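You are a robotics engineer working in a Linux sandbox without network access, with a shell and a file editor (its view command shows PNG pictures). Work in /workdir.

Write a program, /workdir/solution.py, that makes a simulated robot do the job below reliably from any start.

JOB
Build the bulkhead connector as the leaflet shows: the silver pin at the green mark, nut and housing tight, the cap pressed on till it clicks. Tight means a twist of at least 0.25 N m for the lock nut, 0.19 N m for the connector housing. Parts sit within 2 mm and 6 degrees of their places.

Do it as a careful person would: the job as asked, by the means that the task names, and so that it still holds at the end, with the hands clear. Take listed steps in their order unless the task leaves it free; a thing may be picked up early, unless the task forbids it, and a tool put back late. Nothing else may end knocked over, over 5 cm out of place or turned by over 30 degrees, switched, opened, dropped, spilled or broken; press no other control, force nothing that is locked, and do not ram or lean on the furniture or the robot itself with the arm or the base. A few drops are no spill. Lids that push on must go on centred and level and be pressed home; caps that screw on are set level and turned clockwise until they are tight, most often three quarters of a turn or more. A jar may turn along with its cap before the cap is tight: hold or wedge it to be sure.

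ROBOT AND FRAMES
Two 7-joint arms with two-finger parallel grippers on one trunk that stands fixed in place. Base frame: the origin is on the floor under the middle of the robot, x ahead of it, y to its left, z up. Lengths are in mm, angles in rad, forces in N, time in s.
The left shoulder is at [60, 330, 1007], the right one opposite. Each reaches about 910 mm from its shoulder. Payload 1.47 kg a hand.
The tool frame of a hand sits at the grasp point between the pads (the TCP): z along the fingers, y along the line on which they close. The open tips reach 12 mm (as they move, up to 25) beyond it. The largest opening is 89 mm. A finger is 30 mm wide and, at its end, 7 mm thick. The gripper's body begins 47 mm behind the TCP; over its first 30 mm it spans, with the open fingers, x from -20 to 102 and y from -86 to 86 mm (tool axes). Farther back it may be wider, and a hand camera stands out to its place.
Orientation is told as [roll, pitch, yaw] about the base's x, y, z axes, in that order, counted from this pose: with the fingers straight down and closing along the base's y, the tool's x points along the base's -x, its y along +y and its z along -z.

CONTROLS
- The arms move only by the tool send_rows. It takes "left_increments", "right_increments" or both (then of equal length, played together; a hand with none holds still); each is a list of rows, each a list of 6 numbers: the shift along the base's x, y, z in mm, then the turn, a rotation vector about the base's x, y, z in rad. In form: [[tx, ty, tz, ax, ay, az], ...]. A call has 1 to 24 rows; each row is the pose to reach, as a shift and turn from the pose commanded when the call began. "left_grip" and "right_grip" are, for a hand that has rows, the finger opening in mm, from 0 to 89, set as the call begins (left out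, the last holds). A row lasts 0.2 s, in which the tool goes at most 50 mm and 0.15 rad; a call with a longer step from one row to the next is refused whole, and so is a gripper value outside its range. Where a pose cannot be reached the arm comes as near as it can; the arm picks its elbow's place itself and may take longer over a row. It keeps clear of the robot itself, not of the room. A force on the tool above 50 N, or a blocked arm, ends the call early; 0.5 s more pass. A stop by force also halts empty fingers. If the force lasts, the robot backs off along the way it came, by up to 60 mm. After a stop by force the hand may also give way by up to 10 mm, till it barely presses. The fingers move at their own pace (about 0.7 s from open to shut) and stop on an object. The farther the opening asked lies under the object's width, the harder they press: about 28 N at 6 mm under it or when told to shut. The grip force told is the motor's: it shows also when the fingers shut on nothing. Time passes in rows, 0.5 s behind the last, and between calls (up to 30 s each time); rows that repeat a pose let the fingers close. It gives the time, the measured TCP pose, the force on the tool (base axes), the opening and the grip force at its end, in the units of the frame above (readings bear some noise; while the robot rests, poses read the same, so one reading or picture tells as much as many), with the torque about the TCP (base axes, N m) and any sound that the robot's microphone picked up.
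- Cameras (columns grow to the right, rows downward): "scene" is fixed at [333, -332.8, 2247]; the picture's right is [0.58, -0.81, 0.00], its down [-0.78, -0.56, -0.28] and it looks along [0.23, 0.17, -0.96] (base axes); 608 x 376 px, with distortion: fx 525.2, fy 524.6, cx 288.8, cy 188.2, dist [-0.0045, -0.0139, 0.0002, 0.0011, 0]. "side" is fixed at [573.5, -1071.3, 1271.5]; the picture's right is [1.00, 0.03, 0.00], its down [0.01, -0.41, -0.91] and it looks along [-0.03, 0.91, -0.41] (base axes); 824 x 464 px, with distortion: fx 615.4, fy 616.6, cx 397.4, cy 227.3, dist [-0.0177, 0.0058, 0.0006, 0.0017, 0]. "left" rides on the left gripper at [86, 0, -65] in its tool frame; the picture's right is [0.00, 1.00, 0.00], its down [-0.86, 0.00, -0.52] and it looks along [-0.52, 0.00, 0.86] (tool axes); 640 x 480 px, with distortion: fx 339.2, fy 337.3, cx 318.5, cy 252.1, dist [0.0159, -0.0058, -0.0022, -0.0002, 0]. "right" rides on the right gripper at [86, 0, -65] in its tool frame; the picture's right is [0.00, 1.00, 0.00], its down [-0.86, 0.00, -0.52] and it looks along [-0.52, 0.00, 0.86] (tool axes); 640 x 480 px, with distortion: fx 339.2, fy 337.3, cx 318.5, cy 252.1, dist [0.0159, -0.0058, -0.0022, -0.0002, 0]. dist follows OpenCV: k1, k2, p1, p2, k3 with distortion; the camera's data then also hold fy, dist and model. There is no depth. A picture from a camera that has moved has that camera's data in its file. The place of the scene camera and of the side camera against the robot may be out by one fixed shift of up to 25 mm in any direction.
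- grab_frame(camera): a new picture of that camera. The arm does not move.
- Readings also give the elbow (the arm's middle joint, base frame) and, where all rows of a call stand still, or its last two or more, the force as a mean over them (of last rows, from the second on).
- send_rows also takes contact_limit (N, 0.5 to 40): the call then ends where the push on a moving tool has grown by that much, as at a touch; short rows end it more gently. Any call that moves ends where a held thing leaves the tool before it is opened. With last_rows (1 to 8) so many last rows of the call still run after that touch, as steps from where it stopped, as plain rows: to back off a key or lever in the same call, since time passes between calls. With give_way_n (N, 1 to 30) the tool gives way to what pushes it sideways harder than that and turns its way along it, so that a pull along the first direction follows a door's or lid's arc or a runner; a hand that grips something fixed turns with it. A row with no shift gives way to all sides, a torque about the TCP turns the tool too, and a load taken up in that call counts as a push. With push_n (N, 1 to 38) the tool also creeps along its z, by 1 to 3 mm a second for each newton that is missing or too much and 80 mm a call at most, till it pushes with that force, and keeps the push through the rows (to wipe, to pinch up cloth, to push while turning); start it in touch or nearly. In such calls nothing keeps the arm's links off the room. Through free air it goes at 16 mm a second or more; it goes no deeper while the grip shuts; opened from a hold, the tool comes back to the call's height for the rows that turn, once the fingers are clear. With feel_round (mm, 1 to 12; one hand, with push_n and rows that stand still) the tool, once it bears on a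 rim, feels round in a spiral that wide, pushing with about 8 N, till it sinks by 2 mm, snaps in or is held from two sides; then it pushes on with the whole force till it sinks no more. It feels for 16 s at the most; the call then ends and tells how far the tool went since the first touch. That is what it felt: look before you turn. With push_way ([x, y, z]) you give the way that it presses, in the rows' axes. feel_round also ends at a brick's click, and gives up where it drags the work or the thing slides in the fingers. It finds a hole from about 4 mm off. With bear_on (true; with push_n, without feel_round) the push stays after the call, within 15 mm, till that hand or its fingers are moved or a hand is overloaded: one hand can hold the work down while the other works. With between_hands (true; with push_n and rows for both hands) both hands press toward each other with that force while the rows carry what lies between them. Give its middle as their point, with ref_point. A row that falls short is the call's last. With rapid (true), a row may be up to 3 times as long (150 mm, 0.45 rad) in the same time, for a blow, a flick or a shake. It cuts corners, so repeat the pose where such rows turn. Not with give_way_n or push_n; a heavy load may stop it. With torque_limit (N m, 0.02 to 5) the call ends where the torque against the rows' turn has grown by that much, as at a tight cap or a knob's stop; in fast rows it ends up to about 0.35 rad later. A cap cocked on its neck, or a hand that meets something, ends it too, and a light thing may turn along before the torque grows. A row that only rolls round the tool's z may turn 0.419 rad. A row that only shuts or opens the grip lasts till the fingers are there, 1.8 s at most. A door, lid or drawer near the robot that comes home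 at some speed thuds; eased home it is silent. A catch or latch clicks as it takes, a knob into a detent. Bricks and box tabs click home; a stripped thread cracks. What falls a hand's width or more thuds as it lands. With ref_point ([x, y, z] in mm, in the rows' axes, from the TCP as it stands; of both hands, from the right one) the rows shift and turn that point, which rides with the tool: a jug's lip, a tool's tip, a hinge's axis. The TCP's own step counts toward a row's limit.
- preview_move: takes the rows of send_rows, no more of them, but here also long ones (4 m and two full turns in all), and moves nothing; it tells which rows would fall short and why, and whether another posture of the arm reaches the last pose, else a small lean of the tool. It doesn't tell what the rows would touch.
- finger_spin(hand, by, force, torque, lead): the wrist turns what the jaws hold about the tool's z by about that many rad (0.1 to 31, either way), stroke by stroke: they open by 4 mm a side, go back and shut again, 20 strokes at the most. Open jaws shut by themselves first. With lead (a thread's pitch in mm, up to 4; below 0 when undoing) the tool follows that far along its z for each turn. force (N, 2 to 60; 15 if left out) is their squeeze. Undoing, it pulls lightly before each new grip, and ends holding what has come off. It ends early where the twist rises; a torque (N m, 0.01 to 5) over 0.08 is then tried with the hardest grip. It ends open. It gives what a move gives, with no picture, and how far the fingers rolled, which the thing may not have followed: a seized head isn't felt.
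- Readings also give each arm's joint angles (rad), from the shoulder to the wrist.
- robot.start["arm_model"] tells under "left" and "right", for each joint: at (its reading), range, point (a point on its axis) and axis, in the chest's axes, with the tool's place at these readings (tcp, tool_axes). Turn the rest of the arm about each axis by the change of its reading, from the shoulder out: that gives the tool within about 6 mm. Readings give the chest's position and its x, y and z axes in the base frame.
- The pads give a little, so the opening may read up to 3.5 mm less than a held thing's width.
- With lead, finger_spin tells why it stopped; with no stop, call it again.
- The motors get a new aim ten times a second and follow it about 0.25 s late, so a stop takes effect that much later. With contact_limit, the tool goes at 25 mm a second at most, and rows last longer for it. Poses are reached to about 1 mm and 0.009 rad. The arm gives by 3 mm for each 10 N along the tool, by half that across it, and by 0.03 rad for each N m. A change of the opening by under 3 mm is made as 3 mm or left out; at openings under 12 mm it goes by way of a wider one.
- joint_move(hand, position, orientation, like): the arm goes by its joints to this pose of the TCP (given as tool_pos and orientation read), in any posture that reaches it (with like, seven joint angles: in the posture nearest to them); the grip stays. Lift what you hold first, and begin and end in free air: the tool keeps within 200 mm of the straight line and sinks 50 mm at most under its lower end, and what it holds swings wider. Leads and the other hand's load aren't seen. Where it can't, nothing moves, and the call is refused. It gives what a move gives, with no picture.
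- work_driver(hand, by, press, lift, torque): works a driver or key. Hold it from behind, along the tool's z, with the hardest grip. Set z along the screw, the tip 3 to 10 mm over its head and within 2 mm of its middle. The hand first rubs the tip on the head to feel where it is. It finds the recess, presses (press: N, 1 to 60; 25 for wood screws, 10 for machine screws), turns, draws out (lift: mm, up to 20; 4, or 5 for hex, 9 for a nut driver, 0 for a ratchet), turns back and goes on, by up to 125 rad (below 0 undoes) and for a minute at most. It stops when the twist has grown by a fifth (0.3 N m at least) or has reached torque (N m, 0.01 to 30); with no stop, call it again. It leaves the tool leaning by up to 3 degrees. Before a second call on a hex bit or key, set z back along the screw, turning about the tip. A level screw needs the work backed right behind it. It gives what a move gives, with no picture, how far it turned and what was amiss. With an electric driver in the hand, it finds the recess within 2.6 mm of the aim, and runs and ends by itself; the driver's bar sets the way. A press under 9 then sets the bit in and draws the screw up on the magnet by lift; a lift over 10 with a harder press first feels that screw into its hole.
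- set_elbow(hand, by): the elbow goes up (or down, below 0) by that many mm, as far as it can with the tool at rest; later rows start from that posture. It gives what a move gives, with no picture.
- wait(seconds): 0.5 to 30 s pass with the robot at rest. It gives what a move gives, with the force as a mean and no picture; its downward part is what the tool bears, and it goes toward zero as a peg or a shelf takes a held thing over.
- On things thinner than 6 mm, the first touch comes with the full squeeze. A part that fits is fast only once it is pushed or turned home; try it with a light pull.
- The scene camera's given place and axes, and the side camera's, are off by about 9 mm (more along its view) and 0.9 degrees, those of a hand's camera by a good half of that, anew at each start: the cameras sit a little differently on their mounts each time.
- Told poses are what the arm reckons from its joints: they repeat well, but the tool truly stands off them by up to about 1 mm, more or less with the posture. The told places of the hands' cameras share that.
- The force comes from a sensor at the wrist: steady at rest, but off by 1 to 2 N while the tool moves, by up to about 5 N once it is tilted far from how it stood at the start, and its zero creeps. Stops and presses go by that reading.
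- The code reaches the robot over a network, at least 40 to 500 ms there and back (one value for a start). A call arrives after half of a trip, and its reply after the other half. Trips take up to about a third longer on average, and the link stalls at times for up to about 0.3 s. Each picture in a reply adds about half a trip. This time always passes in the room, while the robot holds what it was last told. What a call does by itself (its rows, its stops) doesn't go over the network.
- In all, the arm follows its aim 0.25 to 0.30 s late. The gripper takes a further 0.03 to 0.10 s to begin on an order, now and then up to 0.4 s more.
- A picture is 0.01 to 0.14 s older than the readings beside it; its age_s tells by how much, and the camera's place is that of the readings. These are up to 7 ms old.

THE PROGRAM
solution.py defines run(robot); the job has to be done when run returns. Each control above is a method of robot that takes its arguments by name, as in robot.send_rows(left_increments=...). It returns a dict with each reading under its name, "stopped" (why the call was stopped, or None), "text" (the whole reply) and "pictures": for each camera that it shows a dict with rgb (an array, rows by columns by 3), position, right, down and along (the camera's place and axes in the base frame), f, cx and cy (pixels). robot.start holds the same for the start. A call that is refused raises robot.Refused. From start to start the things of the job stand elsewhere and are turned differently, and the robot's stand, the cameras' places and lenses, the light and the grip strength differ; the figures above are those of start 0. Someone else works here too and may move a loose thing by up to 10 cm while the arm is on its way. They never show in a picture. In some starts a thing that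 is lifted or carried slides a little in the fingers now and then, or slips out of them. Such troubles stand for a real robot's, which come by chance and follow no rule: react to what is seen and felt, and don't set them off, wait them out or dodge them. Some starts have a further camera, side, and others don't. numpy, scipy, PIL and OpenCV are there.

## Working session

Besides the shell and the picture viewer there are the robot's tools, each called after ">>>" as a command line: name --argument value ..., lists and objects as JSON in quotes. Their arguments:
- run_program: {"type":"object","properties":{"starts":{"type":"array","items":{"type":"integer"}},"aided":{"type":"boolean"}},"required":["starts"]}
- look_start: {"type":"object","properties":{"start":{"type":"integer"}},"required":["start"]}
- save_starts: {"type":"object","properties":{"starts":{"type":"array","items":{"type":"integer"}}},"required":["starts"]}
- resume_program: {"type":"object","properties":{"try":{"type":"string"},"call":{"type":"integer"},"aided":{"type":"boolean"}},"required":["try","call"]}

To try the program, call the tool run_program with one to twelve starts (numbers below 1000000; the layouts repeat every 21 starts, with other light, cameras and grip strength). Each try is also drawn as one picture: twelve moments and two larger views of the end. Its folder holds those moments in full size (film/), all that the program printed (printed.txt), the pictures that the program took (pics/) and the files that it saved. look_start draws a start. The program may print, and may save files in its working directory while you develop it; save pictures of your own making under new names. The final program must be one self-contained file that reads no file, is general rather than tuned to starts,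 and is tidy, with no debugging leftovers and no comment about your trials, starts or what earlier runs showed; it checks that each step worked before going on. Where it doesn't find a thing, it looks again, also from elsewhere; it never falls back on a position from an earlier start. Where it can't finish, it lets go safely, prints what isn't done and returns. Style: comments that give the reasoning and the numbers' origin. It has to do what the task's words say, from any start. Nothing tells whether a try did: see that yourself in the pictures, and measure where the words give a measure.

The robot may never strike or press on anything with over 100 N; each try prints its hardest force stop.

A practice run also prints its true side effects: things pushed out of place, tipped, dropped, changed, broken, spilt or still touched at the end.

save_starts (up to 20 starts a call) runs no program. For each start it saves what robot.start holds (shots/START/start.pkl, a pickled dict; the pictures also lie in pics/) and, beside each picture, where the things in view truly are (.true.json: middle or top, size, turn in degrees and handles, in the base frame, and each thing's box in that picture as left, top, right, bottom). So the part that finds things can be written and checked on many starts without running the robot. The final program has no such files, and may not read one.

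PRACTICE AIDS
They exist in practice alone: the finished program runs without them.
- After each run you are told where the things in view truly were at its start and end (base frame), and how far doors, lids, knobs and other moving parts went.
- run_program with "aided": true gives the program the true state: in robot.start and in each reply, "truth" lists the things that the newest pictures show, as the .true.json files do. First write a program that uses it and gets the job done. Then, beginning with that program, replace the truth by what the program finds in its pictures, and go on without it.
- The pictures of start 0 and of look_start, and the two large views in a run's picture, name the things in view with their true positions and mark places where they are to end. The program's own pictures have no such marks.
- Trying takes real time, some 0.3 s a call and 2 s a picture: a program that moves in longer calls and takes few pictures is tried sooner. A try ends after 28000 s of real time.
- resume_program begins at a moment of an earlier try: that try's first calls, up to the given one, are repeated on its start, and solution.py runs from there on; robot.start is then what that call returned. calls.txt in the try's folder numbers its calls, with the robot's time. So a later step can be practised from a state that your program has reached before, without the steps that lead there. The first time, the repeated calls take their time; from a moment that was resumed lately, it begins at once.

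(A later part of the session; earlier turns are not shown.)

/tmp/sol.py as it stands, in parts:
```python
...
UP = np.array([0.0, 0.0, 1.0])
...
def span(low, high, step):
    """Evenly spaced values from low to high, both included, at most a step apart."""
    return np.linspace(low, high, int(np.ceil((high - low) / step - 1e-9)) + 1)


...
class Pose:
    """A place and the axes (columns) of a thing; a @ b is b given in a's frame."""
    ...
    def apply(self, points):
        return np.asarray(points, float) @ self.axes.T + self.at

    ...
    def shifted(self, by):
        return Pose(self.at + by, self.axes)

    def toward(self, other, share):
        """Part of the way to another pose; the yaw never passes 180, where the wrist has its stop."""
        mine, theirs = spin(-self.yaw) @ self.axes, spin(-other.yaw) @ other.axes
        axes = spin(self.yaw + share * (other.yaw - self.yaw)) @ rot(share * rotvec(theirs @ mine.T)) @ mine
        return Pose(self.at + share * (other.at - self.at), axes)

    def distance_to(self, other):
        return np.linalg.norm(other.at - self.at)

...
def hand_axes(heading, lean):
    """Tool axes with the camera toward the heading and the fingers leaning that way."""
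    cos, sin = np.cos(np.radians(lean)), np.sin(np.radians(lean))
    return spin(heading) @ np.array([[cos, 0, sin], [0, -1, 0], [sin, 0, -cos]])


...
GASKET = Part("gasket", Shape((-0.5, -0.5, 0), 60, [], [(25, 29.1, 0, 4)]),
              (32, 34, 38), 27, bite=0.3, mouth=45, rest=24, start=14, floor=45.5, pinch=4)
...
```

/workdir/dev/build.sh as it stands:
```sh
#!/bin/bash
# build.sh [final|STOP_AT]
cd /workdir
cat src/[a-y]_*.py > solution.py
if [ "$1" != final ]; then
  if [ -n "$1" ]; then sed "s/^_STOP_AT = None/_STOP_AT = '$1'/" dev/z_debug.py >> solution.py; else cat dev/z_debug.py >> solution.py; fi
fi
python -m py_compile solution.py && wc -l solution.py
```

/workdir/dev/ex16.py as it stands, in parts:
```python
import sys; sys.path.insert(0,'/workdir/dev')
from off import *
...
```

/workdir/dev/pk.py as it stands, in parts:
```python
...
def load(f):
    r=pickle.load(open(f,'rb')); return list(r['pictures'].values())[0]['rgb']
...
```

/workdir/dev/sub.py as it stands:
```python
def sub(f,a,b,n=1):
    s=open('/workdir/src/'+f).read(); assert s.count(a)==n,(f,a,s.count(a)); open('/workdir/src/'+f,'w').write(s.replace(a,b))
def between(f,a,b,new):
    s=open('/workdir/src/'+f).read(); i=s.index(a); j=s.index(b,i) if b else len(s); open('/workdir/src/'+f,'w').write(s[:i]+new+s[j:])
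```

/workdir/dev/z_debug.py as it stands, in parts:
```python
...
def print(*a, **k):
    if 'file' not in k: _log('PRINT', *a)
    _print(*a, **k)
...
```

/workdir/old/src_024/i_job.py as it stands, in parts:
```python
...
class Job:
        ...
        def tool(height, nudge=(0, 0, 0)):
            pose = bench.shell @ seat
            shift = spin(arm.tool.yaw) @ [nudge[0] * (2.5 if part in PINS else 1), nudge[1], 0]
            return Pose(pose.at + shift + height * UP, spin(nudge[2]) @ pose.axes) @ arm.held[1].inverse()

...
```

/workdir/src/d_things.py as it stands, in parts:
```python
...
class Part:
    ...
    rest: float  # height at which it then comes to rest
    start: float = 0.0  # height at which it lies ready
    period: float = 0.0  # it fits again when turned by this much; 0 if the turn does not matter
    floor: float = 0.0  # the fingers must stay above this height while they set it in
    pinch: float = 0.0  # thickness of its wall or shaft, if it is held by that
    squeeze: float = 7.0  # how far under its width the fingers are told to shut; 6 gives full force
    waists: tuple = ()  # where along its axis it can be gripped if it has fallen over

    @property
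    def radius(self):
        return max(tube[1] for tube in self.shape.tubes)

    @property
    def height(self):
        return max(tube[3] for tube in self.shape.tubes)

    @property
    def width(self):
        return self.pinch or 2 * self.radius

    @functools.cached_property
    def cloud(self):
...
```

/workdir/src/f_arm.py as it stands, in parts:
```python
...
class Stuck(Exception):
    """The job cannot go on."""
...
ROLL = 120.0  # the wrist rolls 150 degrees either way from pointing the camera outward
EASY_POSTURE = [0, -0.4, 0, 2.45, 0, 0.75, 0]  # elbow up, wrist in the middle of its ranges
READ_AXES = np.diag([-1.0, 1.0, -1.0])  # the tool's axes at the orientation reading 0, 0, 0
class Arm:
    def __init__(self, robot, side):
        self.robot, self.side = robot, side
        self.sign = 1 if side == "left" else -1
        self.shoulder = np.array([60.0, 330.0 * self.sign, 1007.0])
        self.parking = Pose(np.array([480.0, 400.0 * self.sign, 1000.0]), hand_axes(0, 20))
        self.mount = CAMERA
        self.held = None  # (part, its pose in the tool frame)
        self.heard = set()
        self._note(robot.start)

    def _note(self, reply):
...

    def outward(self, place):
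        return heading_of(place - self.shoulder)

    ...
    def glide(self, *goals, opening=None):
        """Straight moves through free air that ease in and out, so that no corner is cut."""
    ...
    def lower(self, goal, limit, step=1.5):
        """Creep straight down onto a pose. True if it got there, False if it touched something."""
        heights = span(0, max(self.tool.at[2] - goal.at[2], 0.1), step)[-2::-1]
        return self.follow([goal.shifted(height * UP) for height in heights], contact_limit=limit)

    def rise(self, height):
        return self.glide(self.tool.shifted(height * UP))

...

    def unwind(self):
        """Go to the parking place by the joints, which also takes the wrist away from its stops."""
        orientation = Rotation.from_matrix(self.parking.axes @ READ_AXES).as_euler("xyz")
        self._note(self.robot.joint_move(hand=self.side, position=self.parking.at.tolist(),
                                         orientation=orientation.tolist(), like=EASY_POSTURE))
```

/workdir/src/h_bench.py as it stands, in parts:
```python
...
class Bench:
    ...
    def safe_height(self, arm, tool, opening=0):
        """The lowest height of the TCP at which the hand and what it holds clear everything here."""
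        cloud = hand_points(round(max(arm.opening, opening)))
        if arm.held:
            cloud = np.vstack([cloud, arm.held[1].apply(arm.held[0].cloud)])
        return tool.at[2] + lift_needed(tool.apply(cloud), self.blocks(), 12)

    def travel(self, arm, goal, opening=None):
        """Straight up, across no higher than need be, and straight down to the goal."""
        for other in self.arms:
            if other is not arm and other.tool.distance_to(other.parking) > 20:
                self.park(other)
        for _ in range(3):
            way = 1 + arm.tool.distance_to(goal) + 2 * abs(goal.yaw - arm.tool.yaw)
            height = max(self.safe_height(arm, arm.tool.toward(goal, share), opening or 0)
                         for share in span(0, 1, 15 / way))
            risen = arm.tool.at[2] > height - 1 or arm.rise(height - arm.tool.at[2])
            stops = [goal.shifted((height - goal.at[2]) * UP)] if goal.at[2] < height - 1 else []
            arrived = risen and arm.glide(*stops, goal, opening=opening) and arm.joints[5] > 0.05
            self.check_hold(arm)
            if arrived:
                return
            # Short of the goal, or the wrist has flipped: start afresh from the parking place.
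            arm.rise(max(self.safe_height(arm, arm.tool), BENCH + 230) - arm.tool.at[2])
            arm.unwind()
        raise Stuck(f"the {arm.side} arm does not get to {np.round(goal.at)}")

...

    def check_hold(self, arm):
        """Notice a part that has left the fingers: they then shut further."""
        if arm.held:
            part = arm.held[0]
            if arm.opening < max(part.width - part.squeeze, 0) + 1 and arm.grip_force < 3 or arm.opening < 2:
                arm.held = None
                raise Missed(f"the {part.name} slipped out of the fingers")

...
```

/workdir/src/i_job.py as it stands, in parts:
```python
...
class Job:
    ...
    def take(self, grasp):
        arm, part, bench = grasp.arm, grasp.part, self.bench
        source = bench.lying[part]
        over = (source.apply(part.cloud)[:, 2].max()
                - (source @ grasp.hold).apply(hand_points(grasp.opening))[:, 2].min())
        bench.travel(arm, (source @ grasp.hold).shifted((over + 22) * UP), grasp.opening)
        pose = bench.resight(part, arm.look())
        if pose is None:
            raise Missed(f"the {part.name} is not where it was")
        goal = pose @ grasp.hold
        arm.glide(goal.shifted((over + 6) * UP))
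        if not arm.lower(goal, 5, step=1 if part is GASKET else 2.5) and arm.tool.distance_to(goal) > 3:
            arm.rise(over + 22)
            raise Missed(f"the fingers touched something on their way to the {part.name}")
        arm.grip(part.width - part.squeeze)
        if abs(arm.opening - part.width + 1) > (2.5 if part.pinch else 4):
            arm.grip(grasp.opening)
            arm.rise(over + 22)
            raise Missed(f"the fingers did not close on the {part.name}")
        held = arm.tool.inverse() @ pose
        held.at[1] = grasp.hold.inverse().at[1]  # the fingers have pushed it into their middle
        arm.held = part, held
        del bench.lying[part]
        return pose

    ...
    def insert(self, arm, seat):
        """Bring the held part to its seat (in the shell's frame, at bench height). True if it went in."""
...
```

```bash
cd /workdir && for s in 6 15 19 20; do echo "== $s"; sed -n '/STEP gasket/,$p' runs/026_start$s/log.txt | cut -c1-230 | head -9; done; echo == 6;  sed -n '/STEP lower/,$p' runs/026_start6/log.txt | cut -c1-230 | head -12; echo == 17;  sed -n '/STEP lower/,$p' runs/026_start17/log.txt | cut -c1-250 | head -22
```

```text
== 6
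STEP gasket call 35 cpu 15
 take gasket left h-9 lean 19 -> h-23 lean 19 gap 4 [714.7 221.5 754. ] yaw 0.0 tilt 0.0 to [715.4  50.5 785.2] spare 134 85
  look v016_gasket_take call 38
  resight [714.3 220.6 754. ] yaw -0.0 tilt 0.0 [0.78] err [-0.7  0.6  0. ] dyaw 0.0 truetilt 0
    l lower t100 n11 [720.7 246.3 782.2] e [-0.4 -0.6 -0.2] h-10 F [-1.5  0.1  0.2] Mz 0.02 w 12.4 0.0 
    l grip t101 n1 [720.9 246.1 783. ] e [ 0.2 -0.2  0.8] h-10 F [-1.3  0.2  1.2] Mz 0.03 w 3.1 23.9 
    l glide t103 n7 [720.5 246.1 819. ] e [-0.4  0.  -7. ] h-10 F [-1.5 -0.2  0.4] Mz 0.02 w 0.0 21.7 ['stopped in row 5 (left hand): the held thing left the tool; the commanded pose is now the measured one']
PRINT the gasket slipped out of the fingers; looking again
  look v017_gasket_look_at call 44
== 15
STEP gasket call 35 cpu 15
 take gasket left h-30 lean 19 -> h-25 lean 19 gap 4 [666.5 223.4 754. ] yaw -0.0 tilt 0.0 to [664.9  50.3 785.2] spare 167 131
  look v016_gasket_take call 38
  resight [666.  222.2 754. ] yaw -0.0 tilt 0.0 [0.65] err [-1.   1.2  0. ] dyaw 0.0 truetilt 0
    l lower t98 n11 [681.3 244.4 783. ] e [-0.3 -0.   0.6] h-30 F [-0.1  0.1  0.5] Mz 0.01 w 12.9 0.1 
    l grip t99 n1 [681.6 244.3 783.5] e [ 0.3 -0.1  0.5] h-30 F [0.1 0.  1. ] Mz 0.01 w 3.5 25.0 
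    l glide t104 n10 [677.8  76.3 825.3] e [-0.8  2.4 -1.2] h-25 F [0.1 0.6 0.1] Mz -0.03 w 0.0 22.4 ['stopped in row 9 (left hand): the held thing left the tool; the commanded pose is now the measured one']
PRINT the gasket slipped out of the fingers; looking again
  look v017_gasket_look_at call 45
== 19
STEP gasket call 35 cpu 15
 take gasket left h-26 lean 19 -> h-21 lean 19 gap 4 [664.8 269.4 754. ] yaw 0.0 tilt 0.0 to [664.8 100.1 785.2] spare 175 151
  look v016_gasket_take call 38
  resight [664.6 269.2 754. ] yaw -0.0 tilt 0.0 [0.79] err [-0.4 -0.8  0. ] dyaw 0.0 truetilt 0
    l lower t102 n10 [678.5 292.2 782.9] e [-0.1 -0.2  0.5] h-26 F [0.3 0.5 0.6] Mz -0.01 w 12.5 0.0 
    l grip t103 n1 [678.5 292.1 783.1] e [ 0.  -0.1  0.2] h-26 F [0.6 0.2 0.9] Mz -0.01 w 3.9 22.3 
    l glide t105 n7 [678.5 293.3 824.9] e [ 0.   1.2 -1.2] h-26 F [0.2 0.4 0.2] Mz -0.02 w 0.0 20.3 ['stopped in row 6 (left hand): the held thing left the tool; the commanded pose is now the measured one']
PRINT the gasket slipped out of the fingers; looking again
  look v017_gasket_look_at call 44
== 20
STEP gasket call 35 cpu 15
 take gasket left h-23 lean 19 -> h-35 lean 19 gap 4 [666.4  70.9 754. ] yaw -0.0 tilt 0.0 to [665.1 -99.5 785.2] spare 138 56
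  look v016_gasket_take call 38
  resight [664.9  70.1 754. ] yaw -0.0 tilt 0.0 [0.78] err [-0.1  0.1  0. ] dyaw 0.0 truetilt 0
    l lower t107 n11 [677.5  93.7 782.8] e [-0.3 -0.3  0.4] h-24 F [-0.8 -0.5 -0.1] Mz 0.03 w 13.3 0.0 
    l grip t108 n1 [677.6  93.9 783.2] e [0.1 0.2 0.4] h-24 F [-1.4  0.2  1.7] Mz 0.01 w 3.1 24.9 
    l glide t110 n7 [677.1  94.1 826.1] e [-0.5  0.2 -0.1] h-24 F [-0.7 -0.3 -0.6] Mz 0.02 w 0.0 20.1 ['stopped in row 7 (left hand): the held thing left the tool; the commanded pose is now the measured one']
PRINT the gasket slipped out of the fingers; looking again
  look v017_gasket_look_at call 44
== 6
STEP lower_insert call 138 cpu 18
 take lower insert right h56 lean 19 -> h22 lean 19 gap 7 [605.6  66.6 740. ] yaw -56.4 tilt 0.0 to [714.7  51.3 768. ] spare 127 49
  look v023_lower_insert_take call 141
  resight [604.8  65.9 740. ] yaw -56.6 tilt 0.0 [0.95] err [0.6 0.4 0.5] dyaw 0.4 truetilt 0
    r lower t364 n7 [601.7  60.3 785.5] e [ 0.6 -0.2  0.3] h56 F [-0.1  0.5 -0.5] Mz -0.02 w 56.1 0.1 
    r grip t366 n1 [601.9  60.4 785.9] e [0.2 0.1 0.4] h56 F [-0.2  0.6 -0.4] Mz -0.03 w 42.0 26.4 
    r glide t368 n7 [601.1  60.5 843.1] e [-0.8  0.1  0.2] h56 F [-0.3  0.3 -0.6] Mz -0.03 w 35.3 0.2 ['stopped in row 7 (right hand): the held thing left the tool; the commanded pose is now the measured one']
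PRINT the lower insert slipped out of the fingers; looking again
    r glide t372 n19 [ 479.8 -399.7 1000.3] e [-0.2  0.3  0.3] h-0 F [-0.1  0.6  0. ] Mz -0.03 w 35.3 0.0 ['heard: thud']
  look v024_lower_insert_look_at call 148
  look v025_lower_insert_look_at call 150
  look v026_lower_insert_look_at call 152
== 17
STEP lower_insert call 122 cpu 16
 take lower insert left h-132 lean 19 -> h42 lean 19 gap 7 [559.9 226.4 740. ] yaw 96.2 tilt 0.0 to [664.7  -0.3 768. ] spare 164 58
  look v021_lower_insert_take call 127
  resight [559.9 226.5 740. ] yaw 96.1 tilt 0.0 [0.99] err [ 0.9 -0.6  0.5] dyaw 0.1 truetilt 0
    l lower t345 n8 [564.2 231.5 784.6] e [-0.1  0.2 -0.6] h-132 F [-0.1 -0.1 -0.5] Mz 0.01 w 55.6 0.0 
    l grip t346 n1 [564.1 231.4 784.6] e [-0.1 -0.1  0. ] h-132 F [-0.1  0.  -0.3] Mz 0.01 w 42.1 17.8 
    l glide t357 n40 [658.    2.2 841.5] e [-1.8  6.6 -0.1] h39 F [ 0.1 -0.2 -0.4] Mz 0.02 w 42.1 18.2 ['left hand out of reach, approached as far as the arm can: row 15 (row 15: joint 1 at its end (1 is at the shoulder); short by 4.0 mm and 0.035 ra
    l glide t358 n9 [658.    2.8 853.7] e [   0.     0.6 -116.3] h39 F [ 0.3 -0.1 -0.7] Mz 0.01 w 42.1 17.9 ['left hand out of reach, approached as far as the arm can: row 2 (row 2: joint 1 at its end (1 is at the shoulder); short by 6.0 mm and 0.0 r
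PRINT Stopped: it found no way there; nothing moved. Not done: lower insert, pins, seal disc, upper insert, housing, coding ring, cap.
END call 136 cpu 17
```

```bash
cd /workdir && for r in runs/02[3-6]*; do echo -n "${r:5:12} "; sed -n '/STEP gasket/,/STEP nut/p' $r/log.txt | grep -E " (lower|grip) t" | head -2 | sed -E 's/.* n[0-9]+ \[ *([0-9.]+) +(-?[0-9.]+) +([0-9.]+) *\] e \[(.*)\] h.* F \[(.*)\] Mz \S+ w (\S+) (\S+).*/z \3 e \4 F \5 w \6 \7 |/' | tr '\n' ' '; grep -c "gasket slipped" $r/log.txt; done; grep -h "inhand gasket" runs/02[3-6]*/log.txt | cut -c1-170 | head -40
```

```text
023_start2 z 782.8 e 0.6 0.2 1.2 F -1.2  0.8  2.1 w 12.7 0.4 | z 782.3 e -0.2 -0.2 -0.5 F -1.  -0.5  1.4 w 4.1 26.0 | 0
023_start3 z 783.1 e  0.3 -0.5  1.5 F -0.8  0.1  2.5 w 12.8 0.0 | z 782.5 e -0.2 -0.5 -0.6 F  0.7 -1.7  2.1 w 4.0 21.3 | 0
024_start0 z 782.6 e  0.  -0.2  1.  F -0.2  0.3  1.6 w 13.6 0.1 | z 782.1 e  0.  -0.2 -0.5 F -0.4 -0.1  1.6 w 4.0 25.2 | 0
024_start1 z 783. e 0.  0.6 1.4 F -1.   1.2  2.4 w 12.8 0.1 | z 782.3 e -0.3 -0.4 -0.7 F  0.1 -0.5  1.2 w 4.0 25.1 | 0
024_start4 z 783.3 e -0.1 -0.2  1.7 F -1.2  0.5  3.3 w 13.7 0.2 | z 782.2 e  0.2 -0.1 -1.1 F  0.3 -0.5  2.4 w 4.0 25.3 | 0
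024_start5 z 783. e  0.4 -0.9  1.4 F  0.2 -1.1  1.4 w 12.9 0.4 | z 781.9 e -0.3  0.6 -1.1 F 0.9 0.1 0.3 w 3.9 25.7 | 0
024_start6 0
024_start7 z 782.8 e -0.2  0.4  1.2 F -0.3  0.4  2.7 w 12.9 0.1 | z 782.2 e -0.1 -0.3 -0.6 F -0.3  0.1  2.7 w 4.0 25.5 | 0
024_start8 z 782.9 e 1.  0.5 1.3 F -0.7 -0.1  2.4 w 13.2 0.7 | z 781.8 e -0.7  0.  -1.1 F -0.3  0.2  0.3 w 4.0 25.7 | 0
024_start9 z 782.7 e -0.1 -0.   1.1 F  0.5 -0.1  0.7 w 13.2 0.1 | z 781.6 e  0.  -0.1 -1.1 F  0.4 -0.2  0.5 w 4.0 25.7 | 0
025_start10 z 782. e  0.6 -1.3 -0.4 F 0.2 0.1 0.5 w 12.5 0.0 | z 782.2 e -0.2  1.2  0.2 F 0.4 0.  0.6 w 4.1 19.3 | 0
025_start11 z 782.5 e -0.1  0.5  0.1 F 0.5 0.3 0.2 w 12.7 0.0 | z 781.6 e  0.1 -0.2 -0.9 F 0.5 0.4 0.1 w 4.0 26.1 | 0
025_start12 z 782.9 e 0.5 0.4 0.5 F -0.6  0.1  1.7 w 13.3 0.0 | z 782.5 e -0.4 -0.6 -0.4 F -0.2 -1.   1.2 w 3.9 19.7 | 0
025_start13 0
025_start14 z 782.8 e -0.3 -0.3  0.4 F  0.1  0.1 -0.2 w 12.8 0.0 | z 782.8 e -0.1  0.   0.  F  0.   0.4 -0.5 w 4.0 22.7 | 0
025_start6 z 782.5 e  0.5 -0.5  0.1 F -1.5  0.1  0.2 w 12.4 0.0 | z 782.3 e -0.2  0.1 -0.2 F -1.4  0.   0.2 w 4.0 24.7 | 0
026_start13 z 782.8 e 0.2 0.9 0.4 F -0.5  0.4  0.9 w 12.9 0.1 | z 782.1 e -0.2 -0.1 -0.7 F -0.6  1.   0.5 w 3.8 25.5 | 0
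026_start15 z 783. e -0.3 -0.   0.6 F -0.1  0.1  0.5 w 12.9 0.1 | z 783.5 e  0.3 -0.1  0.5 F 0.1 0.  1.  w 3.5 25.0 | 1
026_start16 z 782.6 e  0.4 -0.1  0.2 F  0.8 -0.6  1.1 w 12.9 0.0 | z 782.3 e -0.2  0.1 -0.3 F  0.4 -0.8  0.1 w 3.9 25.6 | 0
026_start17 z 782.6 e 0.3 0.  0.2 F  1.1 -0.8  0.7 w 13.2 0.1 | z 781.9 e -0.1  0.  -0.7 F  1.  -0.4  0.3 w 4.1 20.9 | 0
026_start18 z 782.5 e 1.  0.1 0.1 F  0.5  0.6 -0.3 w 12.3 0.1 | z 781.7 e -0.2 -0.3 -0.8 F 0.6 0.  0.4 w 3.9 25.4 | 0
026_start19 z 782.9 e -0.1 -0.2  0.5 F 0.3 0.5 0.6 w 12.5 0.0 | z 783.1 e  0.  -0.1  0.2 F 0.6 0.2 0.9 w 3.9 22.3 | 1
026_start20 z 782.8 e -0.3 -0.3  0.4 F -0.8 -0.5 -0.1 w 13.3 0.0 | z 783.2 e 0.1 0.2 0.4 F -1.4  0.2  1.7 w 3.1 24.9 | 1
026_start6 z 782.2 e -0.4 -0.6 -0.2 F -1.5  0.1  0.2 w 12.4 0.0 | z 783. e  0.2 -0.2  0.8 F -1.3  0.2  1.2 w 3.1 23.9 | 1
  inhand gasket moved [-1.7 -0.6  3.6] [-4.1 -1.3 -0. ] [0.24, 0.67] | before err [ 2.2 -0.6 -1.1] dyaw 0.0 truetilt 6 | after err [ 0.5 -0.1  2.6] dyaw 0.0 truetilt 6
  inhand gasket moved [-0.  -0.   0.1] [-0.2 -0.6 -0.1] [0.55, 0.55] | before err [ 1.4 -0.6  2.2] dyaw 0.0 truetilt 2 | after err [ 1.4 -0.6  2.3] dyaw 0.0 truetilt 2
  inhand gasket moved [-2.1 -0.4  3.4] [-5.4 -1.8 -2.2] [0.21, 0.66] | before err [ 3.4 -1.6 -1.5] dyaw 0.0 truetilt 6 | after err [ 1.5 -0.7  1.9] dyaw 0.0 truetilt 6
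  inhand gasket moved [-0.  -0.1  0.1] [ 0.5 -0.4  0.6] [0.64, 0.61] | before err [ 1.  -0.3  2.3] dyaw 0.0 truetilt 2 | after err [ 0.9 -0.3  2.4] dyaw 0.0 truetilt 2
  inhand gasket moved [-2.4 -0.4  1.9] [-6.2 -0.3 -2.4] [0.14, 0.63] | before err [ 3.  -1.3 -1.3] dyaw 0.0 truetilt 5 | after err [ 0.8 -0.3  0.5] dyaw 0.0 truetilt 5
  inhand gasket moved [-0.1 -0.1  0. ] [ 0.5 -2.4  0.8] [0.66, 0.71] | before err [ 0.2 -0.3  0.1] dyaw 0.0 truetilt 4 | after err [-0.  -0.3  0.2] dyaw 0.0 truetilt 4
  inhand gasket moved [0.1 0.1 0.7] [1.1 0.4 0.5] [0.53, 0.53] | before err [ 0.1 -0.7  0.6] dyaw 0.0 truetilt 2 | after err [ 0.2 -0.7  1.3] dyaw 0.0 truetilt 2
  inhand gasket moved [-1.7 -0.9  2.7] [-7.4 -2.1 -0.6] [0.21, 0.65] | before err [ 2.8 -2.2 -2. ] dyaw 0.0 truetilt 8 | after err [ 0.9 -1.9  0.6] dyaw 0.0 truetilt 8
  inhand gasket moved [-0.2 -0.1  0.2] [ 0.6 -1.3  1.3] [0.59, 0.59] | before err [ 1.3 -1.4  1.3] dyaw 0.0 truetilt 3 | after err [ 1.  -1.4  1.5] dyaw 0.0 truetilt 3
  inhand gasket moved [-2.1 -0.4  2.7] [-5.9 -2.1 -2.1] [0.23, 0.68] | before err [ 3.3 -2.  -0.9] dyaw 0.0 truetilt 6 | after err [ 1.3 -1.2  1.8] dyaw 0.0 truetilt 6
  inhand gasket moved [-0.  -0.   0.3] [ 0.7 -0.9  0.7] [0.52, 0.56] | before err [ 0.9 -0.8  1.3] dyaw 0.0 truetilt 2 | after err [ 0.8 -0.8  1.6] dyaw 0.0 truetilt 2
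  inhand gasket moved [-0.4 -0.7  1.3] [-3.6 -1.7  1.4] [0.63, 0.66] | before err [ 1.   0.3 -0.6] dyaw 0.0 truetilt 4 | after err [ 0.4 -0.1  0.7] dyaw 0.0 truetilt 4
  inhand gasket moved [ 0.1 -0.1 -0.2] [-0.2 -0.4  0.3] [0.64, 0.64] | before err [ 0.6 -0.3 -0.1] dyaw 0.0 truetilt 0 | after err [ 0.6 -0.4 -0.4] dyaw 0.0 truetilt 0
  inhand gasket moved [-1.1 -0.5  1.6] [-2.8 -1.1  0.5] [0.37, 0.59] | before err [ 2.3 -0.6 -1.4] dyaw 0.0 truetilt 3 | after err [ 1.1 -0.5  0.2] dyaw 0.0 truetilt 3
  inhand gasket moved [-0.1 -0.1 -0. ] [ 0.1 -0.7  0.6] [0.67, 0.67] | before err [ 0.9 -0.9  0.3] dyaw 0.0 truetilt 1 | after err [ 0.7 -0.9  0.3] dyaw 0.0 truetilt 1
  inhand gasket moved [-1.5  0.2  1.6] [-1.8 -0.3 -2.5] [0.67, 0.67] | before err [ 3.  -0.  -0.9] dyaw 0.0 truetilt 1 | after err [1.8 0.9 0.7] dyaw 0.0 truetilt 1
  inhand gasket moved [ 0. -0.  0.] [ 0.3 -0.2  0.3] [0.65, 0.65] | before err [0.7 1.1 0.8] dyaw 0.0 truetilt 1 | after err [0.7 1.  0.8] dyaw 0.0 truetilt 1
  inhand gasket moved [-1.2  0.2  1. ] [ 0.3 -0.6 -0.8] [0.69, 0.72] | before err [ 0.7 -1.1 -0.4] dyaw 0.0 truetilt 1 | after err [-0.5 -1.4  0.6] dyaw 0.0 truetilt 1
  inhand gasket moved [-0.6 -0.   0.9] [ 0.8 -0.2  0.9] [0.69, 0.7] | before err [ 0.9 -0.3 -0.5] dyaw 0.0 truetilt 1 | after err [ 0.4 -0.6  0.4] dyaw 0.0 truetilt 1
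  inhand gasket moved [-0.8 -0.3  1. ] [-0.4 -0.8  1.2] [0.72, 0.72] | before err [ 1.3 -0.3 -0.1] dyaw 0.0 truetilt 1 | after err [ 0.4 -0.2  0.8] dyaw 0.0 truetilt 1
  inhand gasket moved [-2.7 -0.5  1.5] [-3.4 -0.4 -0.2] [0.26, 0.58] | before err [ 2.7 -0.7 -0.2] dyaw 0.0 truetilt 3 | after err [0.1 0.3 1.3] dyaw 0.0 truetilt 3
  inhand gasket moved [0.1 0.  0.7] [ 0.9 -1.   0.5] [0.57, 0.53] | before err [-0.2  0.6  1.1] dyaw 0.0 truetilt 2 | after err [-0.1  0.6  1.8] dyaw 0.0 truetilt 2
  inhand gasket moved [-2.4  0.   1.5] [-0.6 -0.7 -0.7] [0.19, 0.68] | before err [ 2.  -0.9 -0.7] dyaw 0.0 truetilt 1 | after err [-0.1  0.3  0.8] dyaw 0.0 truetilt 1
  inhand gasket moved [-3.1 -0.6  0.8] [-2.5 -2.6  1.2] [0.15, 0.6] | before err [ 1.9  0.5 -1.6] dyaw 0.0 truetilt 3 | after err [-1.3  1.2 -0.9] dyaw 0.0 truetilt 3
  inhand gasket moved [0.  0.1 0.2] [ 0.3  0.2 -0.2] [0.58, 0.58] | before err [-1.2  1.5 -1.1] dyaw 0.0 truetilt 1 | after err [-1.1  1.6 -0.9] dyaw 0.0 truetilt 1
  inhand gasket moved [0.3 0.4 1.3] [ 3.1 -2.1  0.2] [0.67, 0.66] | before err [ 0.7 -0.8 -0.7] dyaw 0.0 truetilt 3 | after err [ 0.9 -0.4  0.6] dyaw 0.0 truetilt 3
  inhand gasket moved [-0.  -0.   0.1] [-0.7  0.3 -0.4] [0.66, 0.66] | before err [ 0.9 -0.6  0.9] dyaw 0.0 truetilt 1 | after err [ 0.9 -0.6  1. ] dyaw 0.0 truetilt 1
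  inhand gasket moved [-2.3 -0.8  2.4] [-4.8 -0.9  0.4] [0.2, 0.6] | before err [ 2.3 -1.  -1.1] dyaw 0.0 truetilt 5 | after err [-0.1 -0.4  1.3] dyaw 0.0 truetilt 5
  inhand gasket moved [ 0.  -0.1  0.2] [ 0.3 -0.6  0.5] [0.44, 0.5] | before err [-0.4 -0.1  1.2] dyaw 0.0 truetilt 2 | after err [-0.4 -0.2  1.4] dyaw 0.0 truetilt 2
  inhand gasket moved [-1.7 -0.4  1.1] [-1.6 -0.9  0.6] [0.65, 0.63] | before err [ 2.3 -1.8 -0. ] dyaw 0.0 truetilt 1 | after err [ 0.7 -1.2  1.1] dyaw 0.0 truetilt 1
  inhand gasket moved [-2.1 -0.4  0.5] [-1.  -0.3  1. ] [0.63, 0.63] | before err [ 2.7  0.  -0.4] dyaw 0.0 truetilt 1 | after err [0.7 0.7 0.1] dyaw 0.0 truetilt 1
  inhand gasket moved [ 0.2 -0.4  1.9] [-2.2 -0.   0.3] [0.61, 0.65] | before err [-1.   1.5 -1.2] dyaw 0.0 truetilt 2 | after err [-0.9  1.1  0.7] dyaw 0.0 truetilt 2
```

```bash
cd /workdir && sed -n '/STEP lower/,$p' runs/026_start17/log.txt | sed -n 7,8p | cut -c100-700; python - <<'E'
import pickle,glob,numpy as np
s=pickle.load(open(glob.glob('/workdir/shots/*/start.pkl')[0],'rb'))
for side in ('left','right'):
    m=s['arm_model'][side]
    print(side,[(j['range']) for j in m['joints']] if 'joints' in m else m)
for f in sorted(glob.glob('runs/026_start17/v*.pkl'))[14:]:
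    d=pickle.load(open(f,'rb')); st=d['state']; h=list(d['pictures'])[0]
    print(f[-28:],h,st[h+'_tool_pos'],st[h+'_joint angles'],st[h+'_elbow'])
E
tail -12 runs/026_start17/calls.txt | cut -c1-200
```

```text
8.2 ['left hand out of reach, approached as far as the arm can: row 15 (row 15: joint 1 at its end (1 is at the shoulder); short by 4.0 mm and 0.035 rad)']
2.1 17.9 ['left hand out of reach, approached as far as the arm can: row 2 (row 2: joint 1 at its end (1 is at the shoulder); short by 6.0 mm and 0.0 rad)']
left {'at': [0.91071, -0.15621, -0.39305, 2.00311, -0.06231, 1.28299, -2.60159], 'range': [[-3.05433, 3.05433], [-2.02458, 2.05949], [-3.05433, 3.05433], [-0.05236, 3.15905], [-3.05433, 3.05433], [-1.65806, 3.10669], [-3.05433, 3.05433]], 'point': [[60.0, 330.0, 0.0], [60.0, 330.0, 0.0], [32.0, 366.0, 289.4], [77.3, 340.5, 297.0], [380.4, 164.6, 274.1], [380.4, 164.6, 274.1], [445.6, 125.5, 177.2]], 'axis': [[0.0, 0.0, -1.0], [0.79, 0.6132, 0.0], [0.0954, -0.1229, -0.9878], [0.4977, 0.8653, -0.0596], [-0.8228, 0.4928, 0.2833], [0.5138, 0.8579, 0.0001], [-0.0006, 0.0002, 1.0]], 'slides': [False, False, False, False, False, False, False], 'tcp': [445.7, 125.5, 27.4], 'tool_axes': [[-1.0, -0.0004, -0.0006], [-0.0004, 1.0, -0.0002], [0.0006, -0.0002, -1.0]]}
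right {'at': [-1.02276, 0.65956, 1.58354, 1.79577, -0.67125, 1.40115, -2.44608], 'range': [[-3.05433, 3.05433], [-2.02458, 2.05949], [-3.05433, 3.05433], [-0.05236, 3.15905], [-3.05433, 3.05433], [-1.65806, 3.10669], [-3.05433, 3.05433]], 'point': [[60.0, -330.0, 0.0], [60.0, -330.0, 0.0], [153.5, -483.2, 231.5], [198.1, -455.4, 232.0], [495.7, -269.0, 234.0], [495.7, -269.0, 234.0], [554.0, -220.2, 137.1]], 'axis': [[0.0, 0.0, 1.0], [0.8535, 0.521, 0.0], [0.3193, -0.523, 0.7903], [-0.4226, 0.6678, 0.6127], [0.7556, 0.6329, -0.1686], [-0.6421, 0.7666, -0.0004], [0.0004, -0.0001, -1.0]], 'slides': [False, False, False, False, False, False, False], 'tcp': [554.0, -220.3, -12.7], 'tool_axes': [[-1.0, -0.0018, -0.0004], [-0.0018, 1.0, -0.0001], [0.0004, -0.0001, -1.0]]}
rt17/v015_survey_look_at.pkl right [664.3, -185.9, 904.4] [-0.08, 0.461, 0.368, 1.695, -0.211, 0.841, 0.127] [234.9, -325.1, 1248.0]
start17/v016_gasket_take.pkl left [682.8, 190.7, 808.3] [0.365, 0.595, -0.176, 1.805, 0.475, 0.482, -0.764] [256.8, 265.0, 1221.1]
art17/v017_gasket_insert.pkl left [679.7, 21.7, 824.9] [0.707, 0.73, -0.304, 1.564, 0.38, 0.567, -0.283] [247.1, 190.9, 1192.1]
26_start17/v018_nut_take.pkl right [576.6, 134.5, 793.2] [0.604, 0.775, 0.154, 1.557, -0.208, 0.496, 0.126] [255.0, -186.2, 1180.0]
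_start17/v019_nut_insert.pkl right [663.9, -1.1, 823.1] [0.403, 0.693, 0.113, 1.604, -0.131, 0.517, 0.086] [266.9, -235.0, 1198.9]
start17/v020_nut_look_at.pkl right [641.8, -13.5, 866.5] [0.391, 0.538, 0.122, 1.733, -0.124, 0.531, 0.084] [238.0, -250.2, 1232.0]
7/v021_lower_insert_take.pkl left [563.7, 231.2, 818.0] [2.335, -0.836, -2.053, 1.82, -0.494, 1.115, -1.845] [255.0, 465.9, 1186.1]
125 338.8 s send_rows
126 341.2 s send_rows
127 341.3 s grab_frame
128 343.1 s send_rows
129 345.4 s send_rows
130 346.4 s send_rows
131 348.5 s send_rows
132 353.6 s send_rows
133 357.3 s send_rows
134 358.3 s send_rows
135 362.7 s send_rows
136 364.0 s send_rows
```

```bash
cd /workdir && cat > /tmp/e.py <<'E'
import sys; sys.path.insert(0,'/workdir/dev')
from sub import *
sub('f_arm.py','EASY_POSTURE = [0, -0.4, 0, 2.45, 0, 0.75, 0]  # elbow up, wrist in the middle of its ranges','EASY_POSTURE = [0, 0.35, 0, 1.6, 0, 1.0, 0]  # elbow up, wrist in the middle of its ranges')
sub('f_arm.py','''        self.parking = Pose(np.array([480.0, 400.0 * self.sign, 1000.0]), hand_axes(0, 20))
''','''        # So far out that the upper arm leans forward as it does at work; through the upright it may flip.
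        self.parking = Pose(np.array([650.0, 470.0 * self.sign, 980.0]), hand_axes(0, 10))
''')
sub('f_arm.py','''    def outward(self, place):''','''    @property
    def flipped(self):
        """Shoulder or wrist have gone over into their mirror posture, in which they soon meet a stop."""
        return abs(self.joints[0]) > 1.9 or self.joints[5] < 0.05

    def outward(self, place):''')
between('f_arm.py','    def unwind(self):',None,'''    def unwind(self):
        """Go to the parking place by the joints, which takes them away from their stops. True if it can."""
        orientation = Rotation.from_matrix(self.parking.axes @ READ_AXES).as_euler("xyz")
        try:
            self._note(self.robot.joint_move(hand=self.side, position=self.parking.at.tolist(),
                                             orientation=orientation.tolist(), like=EASY_POSTURE))
        except self.robot.Refused:
            return False
        return True
''')
between('h_bench.py','            arrived = risen and','    def check_hold','''            arrived = risen and arm.glide(*stops, goal, opening=opening) and not arm.flipped
            self.check_hold(arm)
            if arrived:
                return
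            self.park(arm)  # and start afresh from there
            arm.unwind()
        raise Stuck(f"the {arm.side} arm does not get to {np.round(goal.at)}")

    def park(self, arm):
        height = max(self.safe_height(arm, arm.tool.toward(arm.parking, share)) for share in span(0, 1, 0.04))
        if height > arm.tool.at[2]:
            arm.rise(height - arm.tool.at[2])
        if not arm.glide(arm.parking) or arm.flipped:
            arm.unwind()

''')
sub('h_bench.py','''            arm.unwind()
        views =''','''            if not arm.unwind():
                self.park(arm)
                arm.unwind()
        views =''')
sub('i_job.py','''        if not arm.lower(goal, 5, step=1 if part is GASKET else 2.5) and arm.tool.distance_to(goal) > 3:
''','''        if pose.apply(part.cloud)[:, 2].max() < pose.at[2] + 6:
            # So thin a thing only holds if the fingertips rest on what it lies on.
            arm.lower(goal.shifted(-3 * UP), 4, step=1)
        else:
            arm.lower(goal, 5, step=2.5)
        if arm.tool.at[2] > goal.at[2] + 3:
''')
E
python /tmp/e.py && sed -i 's/    old(s); _N\[1\] += 1; _log(.  unwind., s.side, s.tool.at, s.joints, _notes(s.reply) or ..)/    r = old(s); _N[1] += 1; _log("  unwind", r, s.side, s.tool.at, s.joints, _notes(s.reply) or ""); return r/' dev/z_debug.py && grep -n unwind dev/z_debug.py && dev/build.sh nut
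```

```text
45:@_wrap(Arm, 'unwind')
47:    r = old(s); _N[1] += 1; _log("  unwind", r, s.side, s.tool.at, s.joints, _notes(s.reply) or ""); return r
1462 solution.py
```

View /workdir/runs/026_start6/film.png

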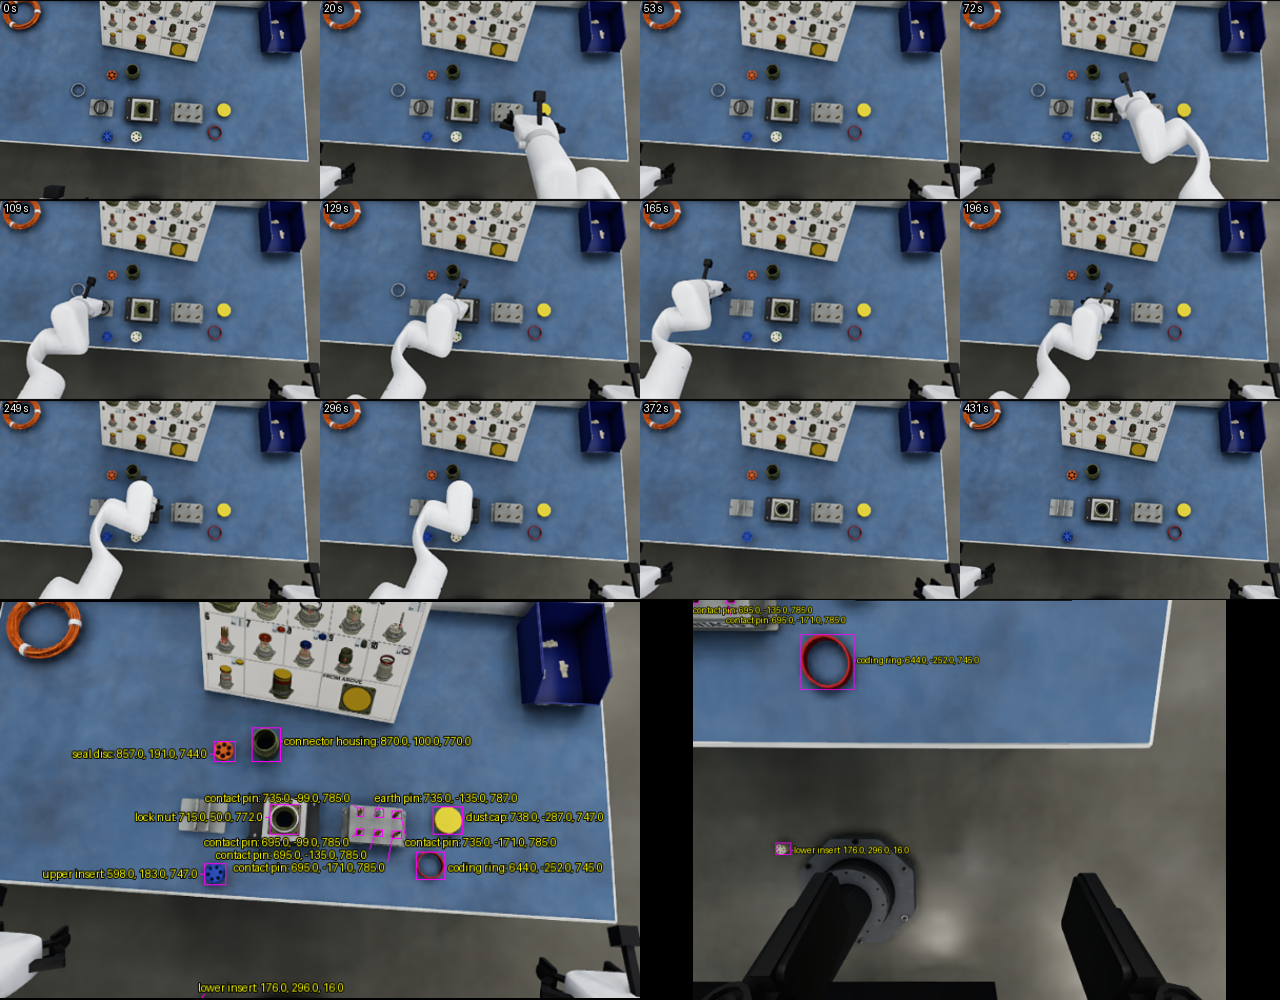

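>>> run_program --starts '[15,19,20]' --aided true

```text
start 15: the program ran to its end; ended at 150 s after 63 calls; force stops 0; side effects: none; picture: runs/027_start15/film.png
truly, at the start (base frame, mm): flange gasket middle [667.0, 221.0, 756.0], turned -96.0 degrees; lower insert middle [547.0, 290.0, 755.0], turned -18.0 degrees; earth pin middle [685.0, -135.0, 787.0], turned -90.0 degrees; contact pin middle [685.0, -171.0, 785.0], turned -90.0 degrees; contact pin middle [645.0, -99.0, 785.0], turned -90.0 degrees; contact pin middle [645.0, -135.0, 785.0], turned -90.0 degrees; contact pin middle [645.0, -171.0, 785.0], turned -90.0 degrees; contact pin middle [685.0, -99.0, 785.0], turned -90.0 degrees; seal disc middle [763.0, 41.0, 744.0], turned -123.0 degrees; upper insert middle [554.0, 79.0, 747.0], turned -143.0 degrees; coding ring middle [790.0, -223.0, 745.0], turned -21.0 degrees; lock nut middle [630.0, 419.0, 745.0], turned 115.0 degrees; connector housing middle [760.0, -51.0, 770.0], turned -64.0 degrees; dust cap middle [616.0, -282.0, 747.0], turned -117.0 degrees; connector shell middle [665.0, 50.0, 763.0], turned -90.0 degrees
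truly, at the end (base frame, mm): flange gasket middle [665.0, 51.0, 766.0], turned -90.0 degrees; lower insert middle [547.0, 290.0, 755.0], turned -18.0 degrees; earth pin middle [685.0, -135.0, 787.0], turned -90.0 degrees; contact pin middle [685.0, -171.0, 785.0], turned -90.0 degrees; contact pin middle [645.0, -99.0, 785.0], turned -90.0 degrees; contact pin middle [645.0, -135.0, 785.0], turned -90.0 degrees; contact pin middle [645.0, -171.0, 785.0], turned -90.0 degrees; contact pin middle [685.0, -99.0, 785.0], turned -90.0 degrees; seal disc middle [763.0, 41.0, 744.0], turned -123.0 degrees; upper insert middle [554.0, 79.0, 747.0], turned -143.0 degrees; coding ring middle [790.0, -223.0, 745.0], turned -21.0 degrees; lock nut middle [630.0, 419.0, 745.0], turned 115.0 degrees; connector housing middle [760.0, -51.0, 770.0], turned -64.0 degrees; dust cap middle [616.0, -282.0, 747.0], turned -117.0 degrees
Stopped: debug stop. Not done: lock nut, lower insert, pins, seal disc, upper insert, housing, coding ring, cap.

start 19: the program ran to its end; ended at 155 s after 65 calls; force stops 0; side effects: none; picture: runs/027_start19/film.png
truly, at the start (base frame, mm): flange gasket middle [665.0, 270.0, 756.0], turned -90.0 degrees; lower insert middle [803.0, 274.0, 755.0], turned -130.0 degrees; earth pin middle [685.0, -85.0, 787.0], turned -90.0 degrees; contact pin middle [685.0, -121.0, 785.0], turned -90.0 degrees; contact pin middle [645.0, -49.0, 785.0], turned -90.0 degrees; contact pin middle [645.0, -85.0, 785.0], turned -90.0 degrees; contact pin middle [645.0, -121.0, 785.0], turned -90.0 degrees; contact pin middle [685.0, -49.0, 785.0], turned -90.0 degrees; seal disc middle [723.0, 396.0, 744.0], turned 143.0 degrees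; upper insert middle [566.0, 265.0, 747.0], turned -149.0 degrees; coding ring middle [577.0, 36.0, 745.0], turned -8.0 degrees; lock nut middle [612.0, 398.0, 745.0], turned 76.0 degrees; connector housing middle [804.0, 20.0, 770.0], turned -73.0 degrees; dust cap middle [830.0, -136.0, 747.0], turned 7.0 degrees; connector shell middle [665.0, 100.0, 763.0], turned -90.0 degrees
truly, at the end (base frame, mm): flange gasket middle [665.0, 101.0, 766.0], turned -90.0 degrees; lower insert middle [803.0, 274.0, 755.0], turned -130.0 degrees; earth pin middle [685.0, -85.0, 787.0], turned -90.0 degrees; contact pin middle [685.0, -121.0, 785.0], turned -90.0 degrees; contact pin middle [645.0, -49.0, 785.0], turned -90.0 degrees; contact pin middle [645.0, -85.0, 785.0], turned -90.0 degrees; contact pin middle [645.0, -121.0, 785.0], turned -90.0 degrees; contact pin middle [685.0, -49.0, 785.0], turned -90.0 degrees; seal disc middle [723.0, 396.0, 744.0], turned 143.0 degrees; upper insert middle [566.0, 265.0, 747.0], turned -149.0 degrees; coding ring middle [577.0, 36.0, 745.0], turned -8.0 degrees; lock nut middle [612.0, 398.0, 745.0], turned 76.0 degrees; connector housing middle [804.0, 20.0, 770.0], turned -73.0 degrees; dust cap middle [830.0, -136.0, 747.0], turned 7.0 degrees; connector shell middle [665.0, 100.0, 763.0], turned -90.0 degrees; harness clip middle [1029.0, -446.0, 752.0], turned -20.0 degrees
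Stopped: debug stop. Not done: lock nut, lower insert, pins, seal disc, upper insert, housing, coding ring, cap.

start 20: the program ran to its end; ended at 221 s after 96 calls; force stops 0; side effects: none; picture: runs/027_start20/film.png
truly, at the start (base frame, mm): flange gasket middle [665.0, 70.0, 756.0], turned -90.0 degrees; lower insert middle [894.0, 84.0, 755.0], turned -4.0 degrees; earth pin middle [685.0, -285.0, 787.0], turned -90.0 degrees; contact pin middle [685.0, -321.0, 785.0], turned -90.0 degrees; contact pin middle [645.0, -249.0, 785.0], turned -90.0 degrees; contact pin middle [645.0, -285.0, 785.0], turned -90.0 degrees; contact pin middle [645.0, -321.0, 785.0], turned -90.0 degrees; contact pin middle [685.0, -249.0, 785.0], turned -90.0 degrees; seal disc middle [790.0, -43.0, 744.0], turned 123.0 degrees; upper insert middle [748.0, 260.0, 747.0], turned -128.0 degrees; coding ring middle [567.0, -203.0, 745.0], turned 12.0 degrees; lock nut middle [590.0, 171.0, 745.0], turned 28.0 degrees; connector housing middle [783.0, -229.0, 770.0], turned -66.0 degrees; dust cap middle [729.0, -392.0, 747.0], turned -49.0 degrees; connector shell middle [665.0, -100.0, 763.0], turned -90.0 degrees
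truly, at the end (base frame, mm): flange gasket middle [678.0, 15.0, 745.0], turned 118.0 degrees; lower insert middle [894.0, 84.0, 755.0], turned -4.0 degrees; earth pin middle [685.0, -285.0, 787.0], turned -90.0 degrees; contact pin middle [685.0, -321.0, 785.0], turned -90.0 degrees; contact pin middle [645.0, -249.0, 785.0], turned -90.0 degrees; contact pin middle [645.0, -285.0, 785.0], turned -90.0 degrees; contact pin middle [645.0, -321.0, 785.0], turned -90.0 degrees; contact pin middle [685.0, -249.0, 785.0], turned -90.0 degrees; seal disc middle [790.0, -43.0, 744.0], turned 123.0 degrees; upper insert middle [748.0, 260.0, 747.0], turned -128.0 degrees; coding ring middle [567.0, -203.0, 745.0], turned 12.0 degrees; lock nut middle [590.0, 171.0, 745.0], turned 28.0 degrees; connector housing middle [783.0, -229.0, 770.0], turned -66.0 degrees; dust cap middle [729.0, -392.0, 747.0], turned -49.0 degrees; connector leaflet middle [966.0, -218.0, 873.0], turned -90.0 degrees; connector shell middle [665.0, -100.0, 763.0], turned -90.0 degrees
the gasket slipped out of the fingers; looking again
the gasket is not where it was; looking again
the gasket is not where it was; looking again
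the gasket is not where it was; looking again
the gasket is not where it was; looking again
the gasket is not where it was; looking again
the gasket is not where it was; looking again
the gasket is not where it was; looking again
the gasket is not where it was; looking again
the gasket is not where it was; looking again
Stopped: the gasket could not be fitted. Not done: gasket, lock nut, lower insert, pins, seal disc, upper insert, housing, coding ring, cap.
```

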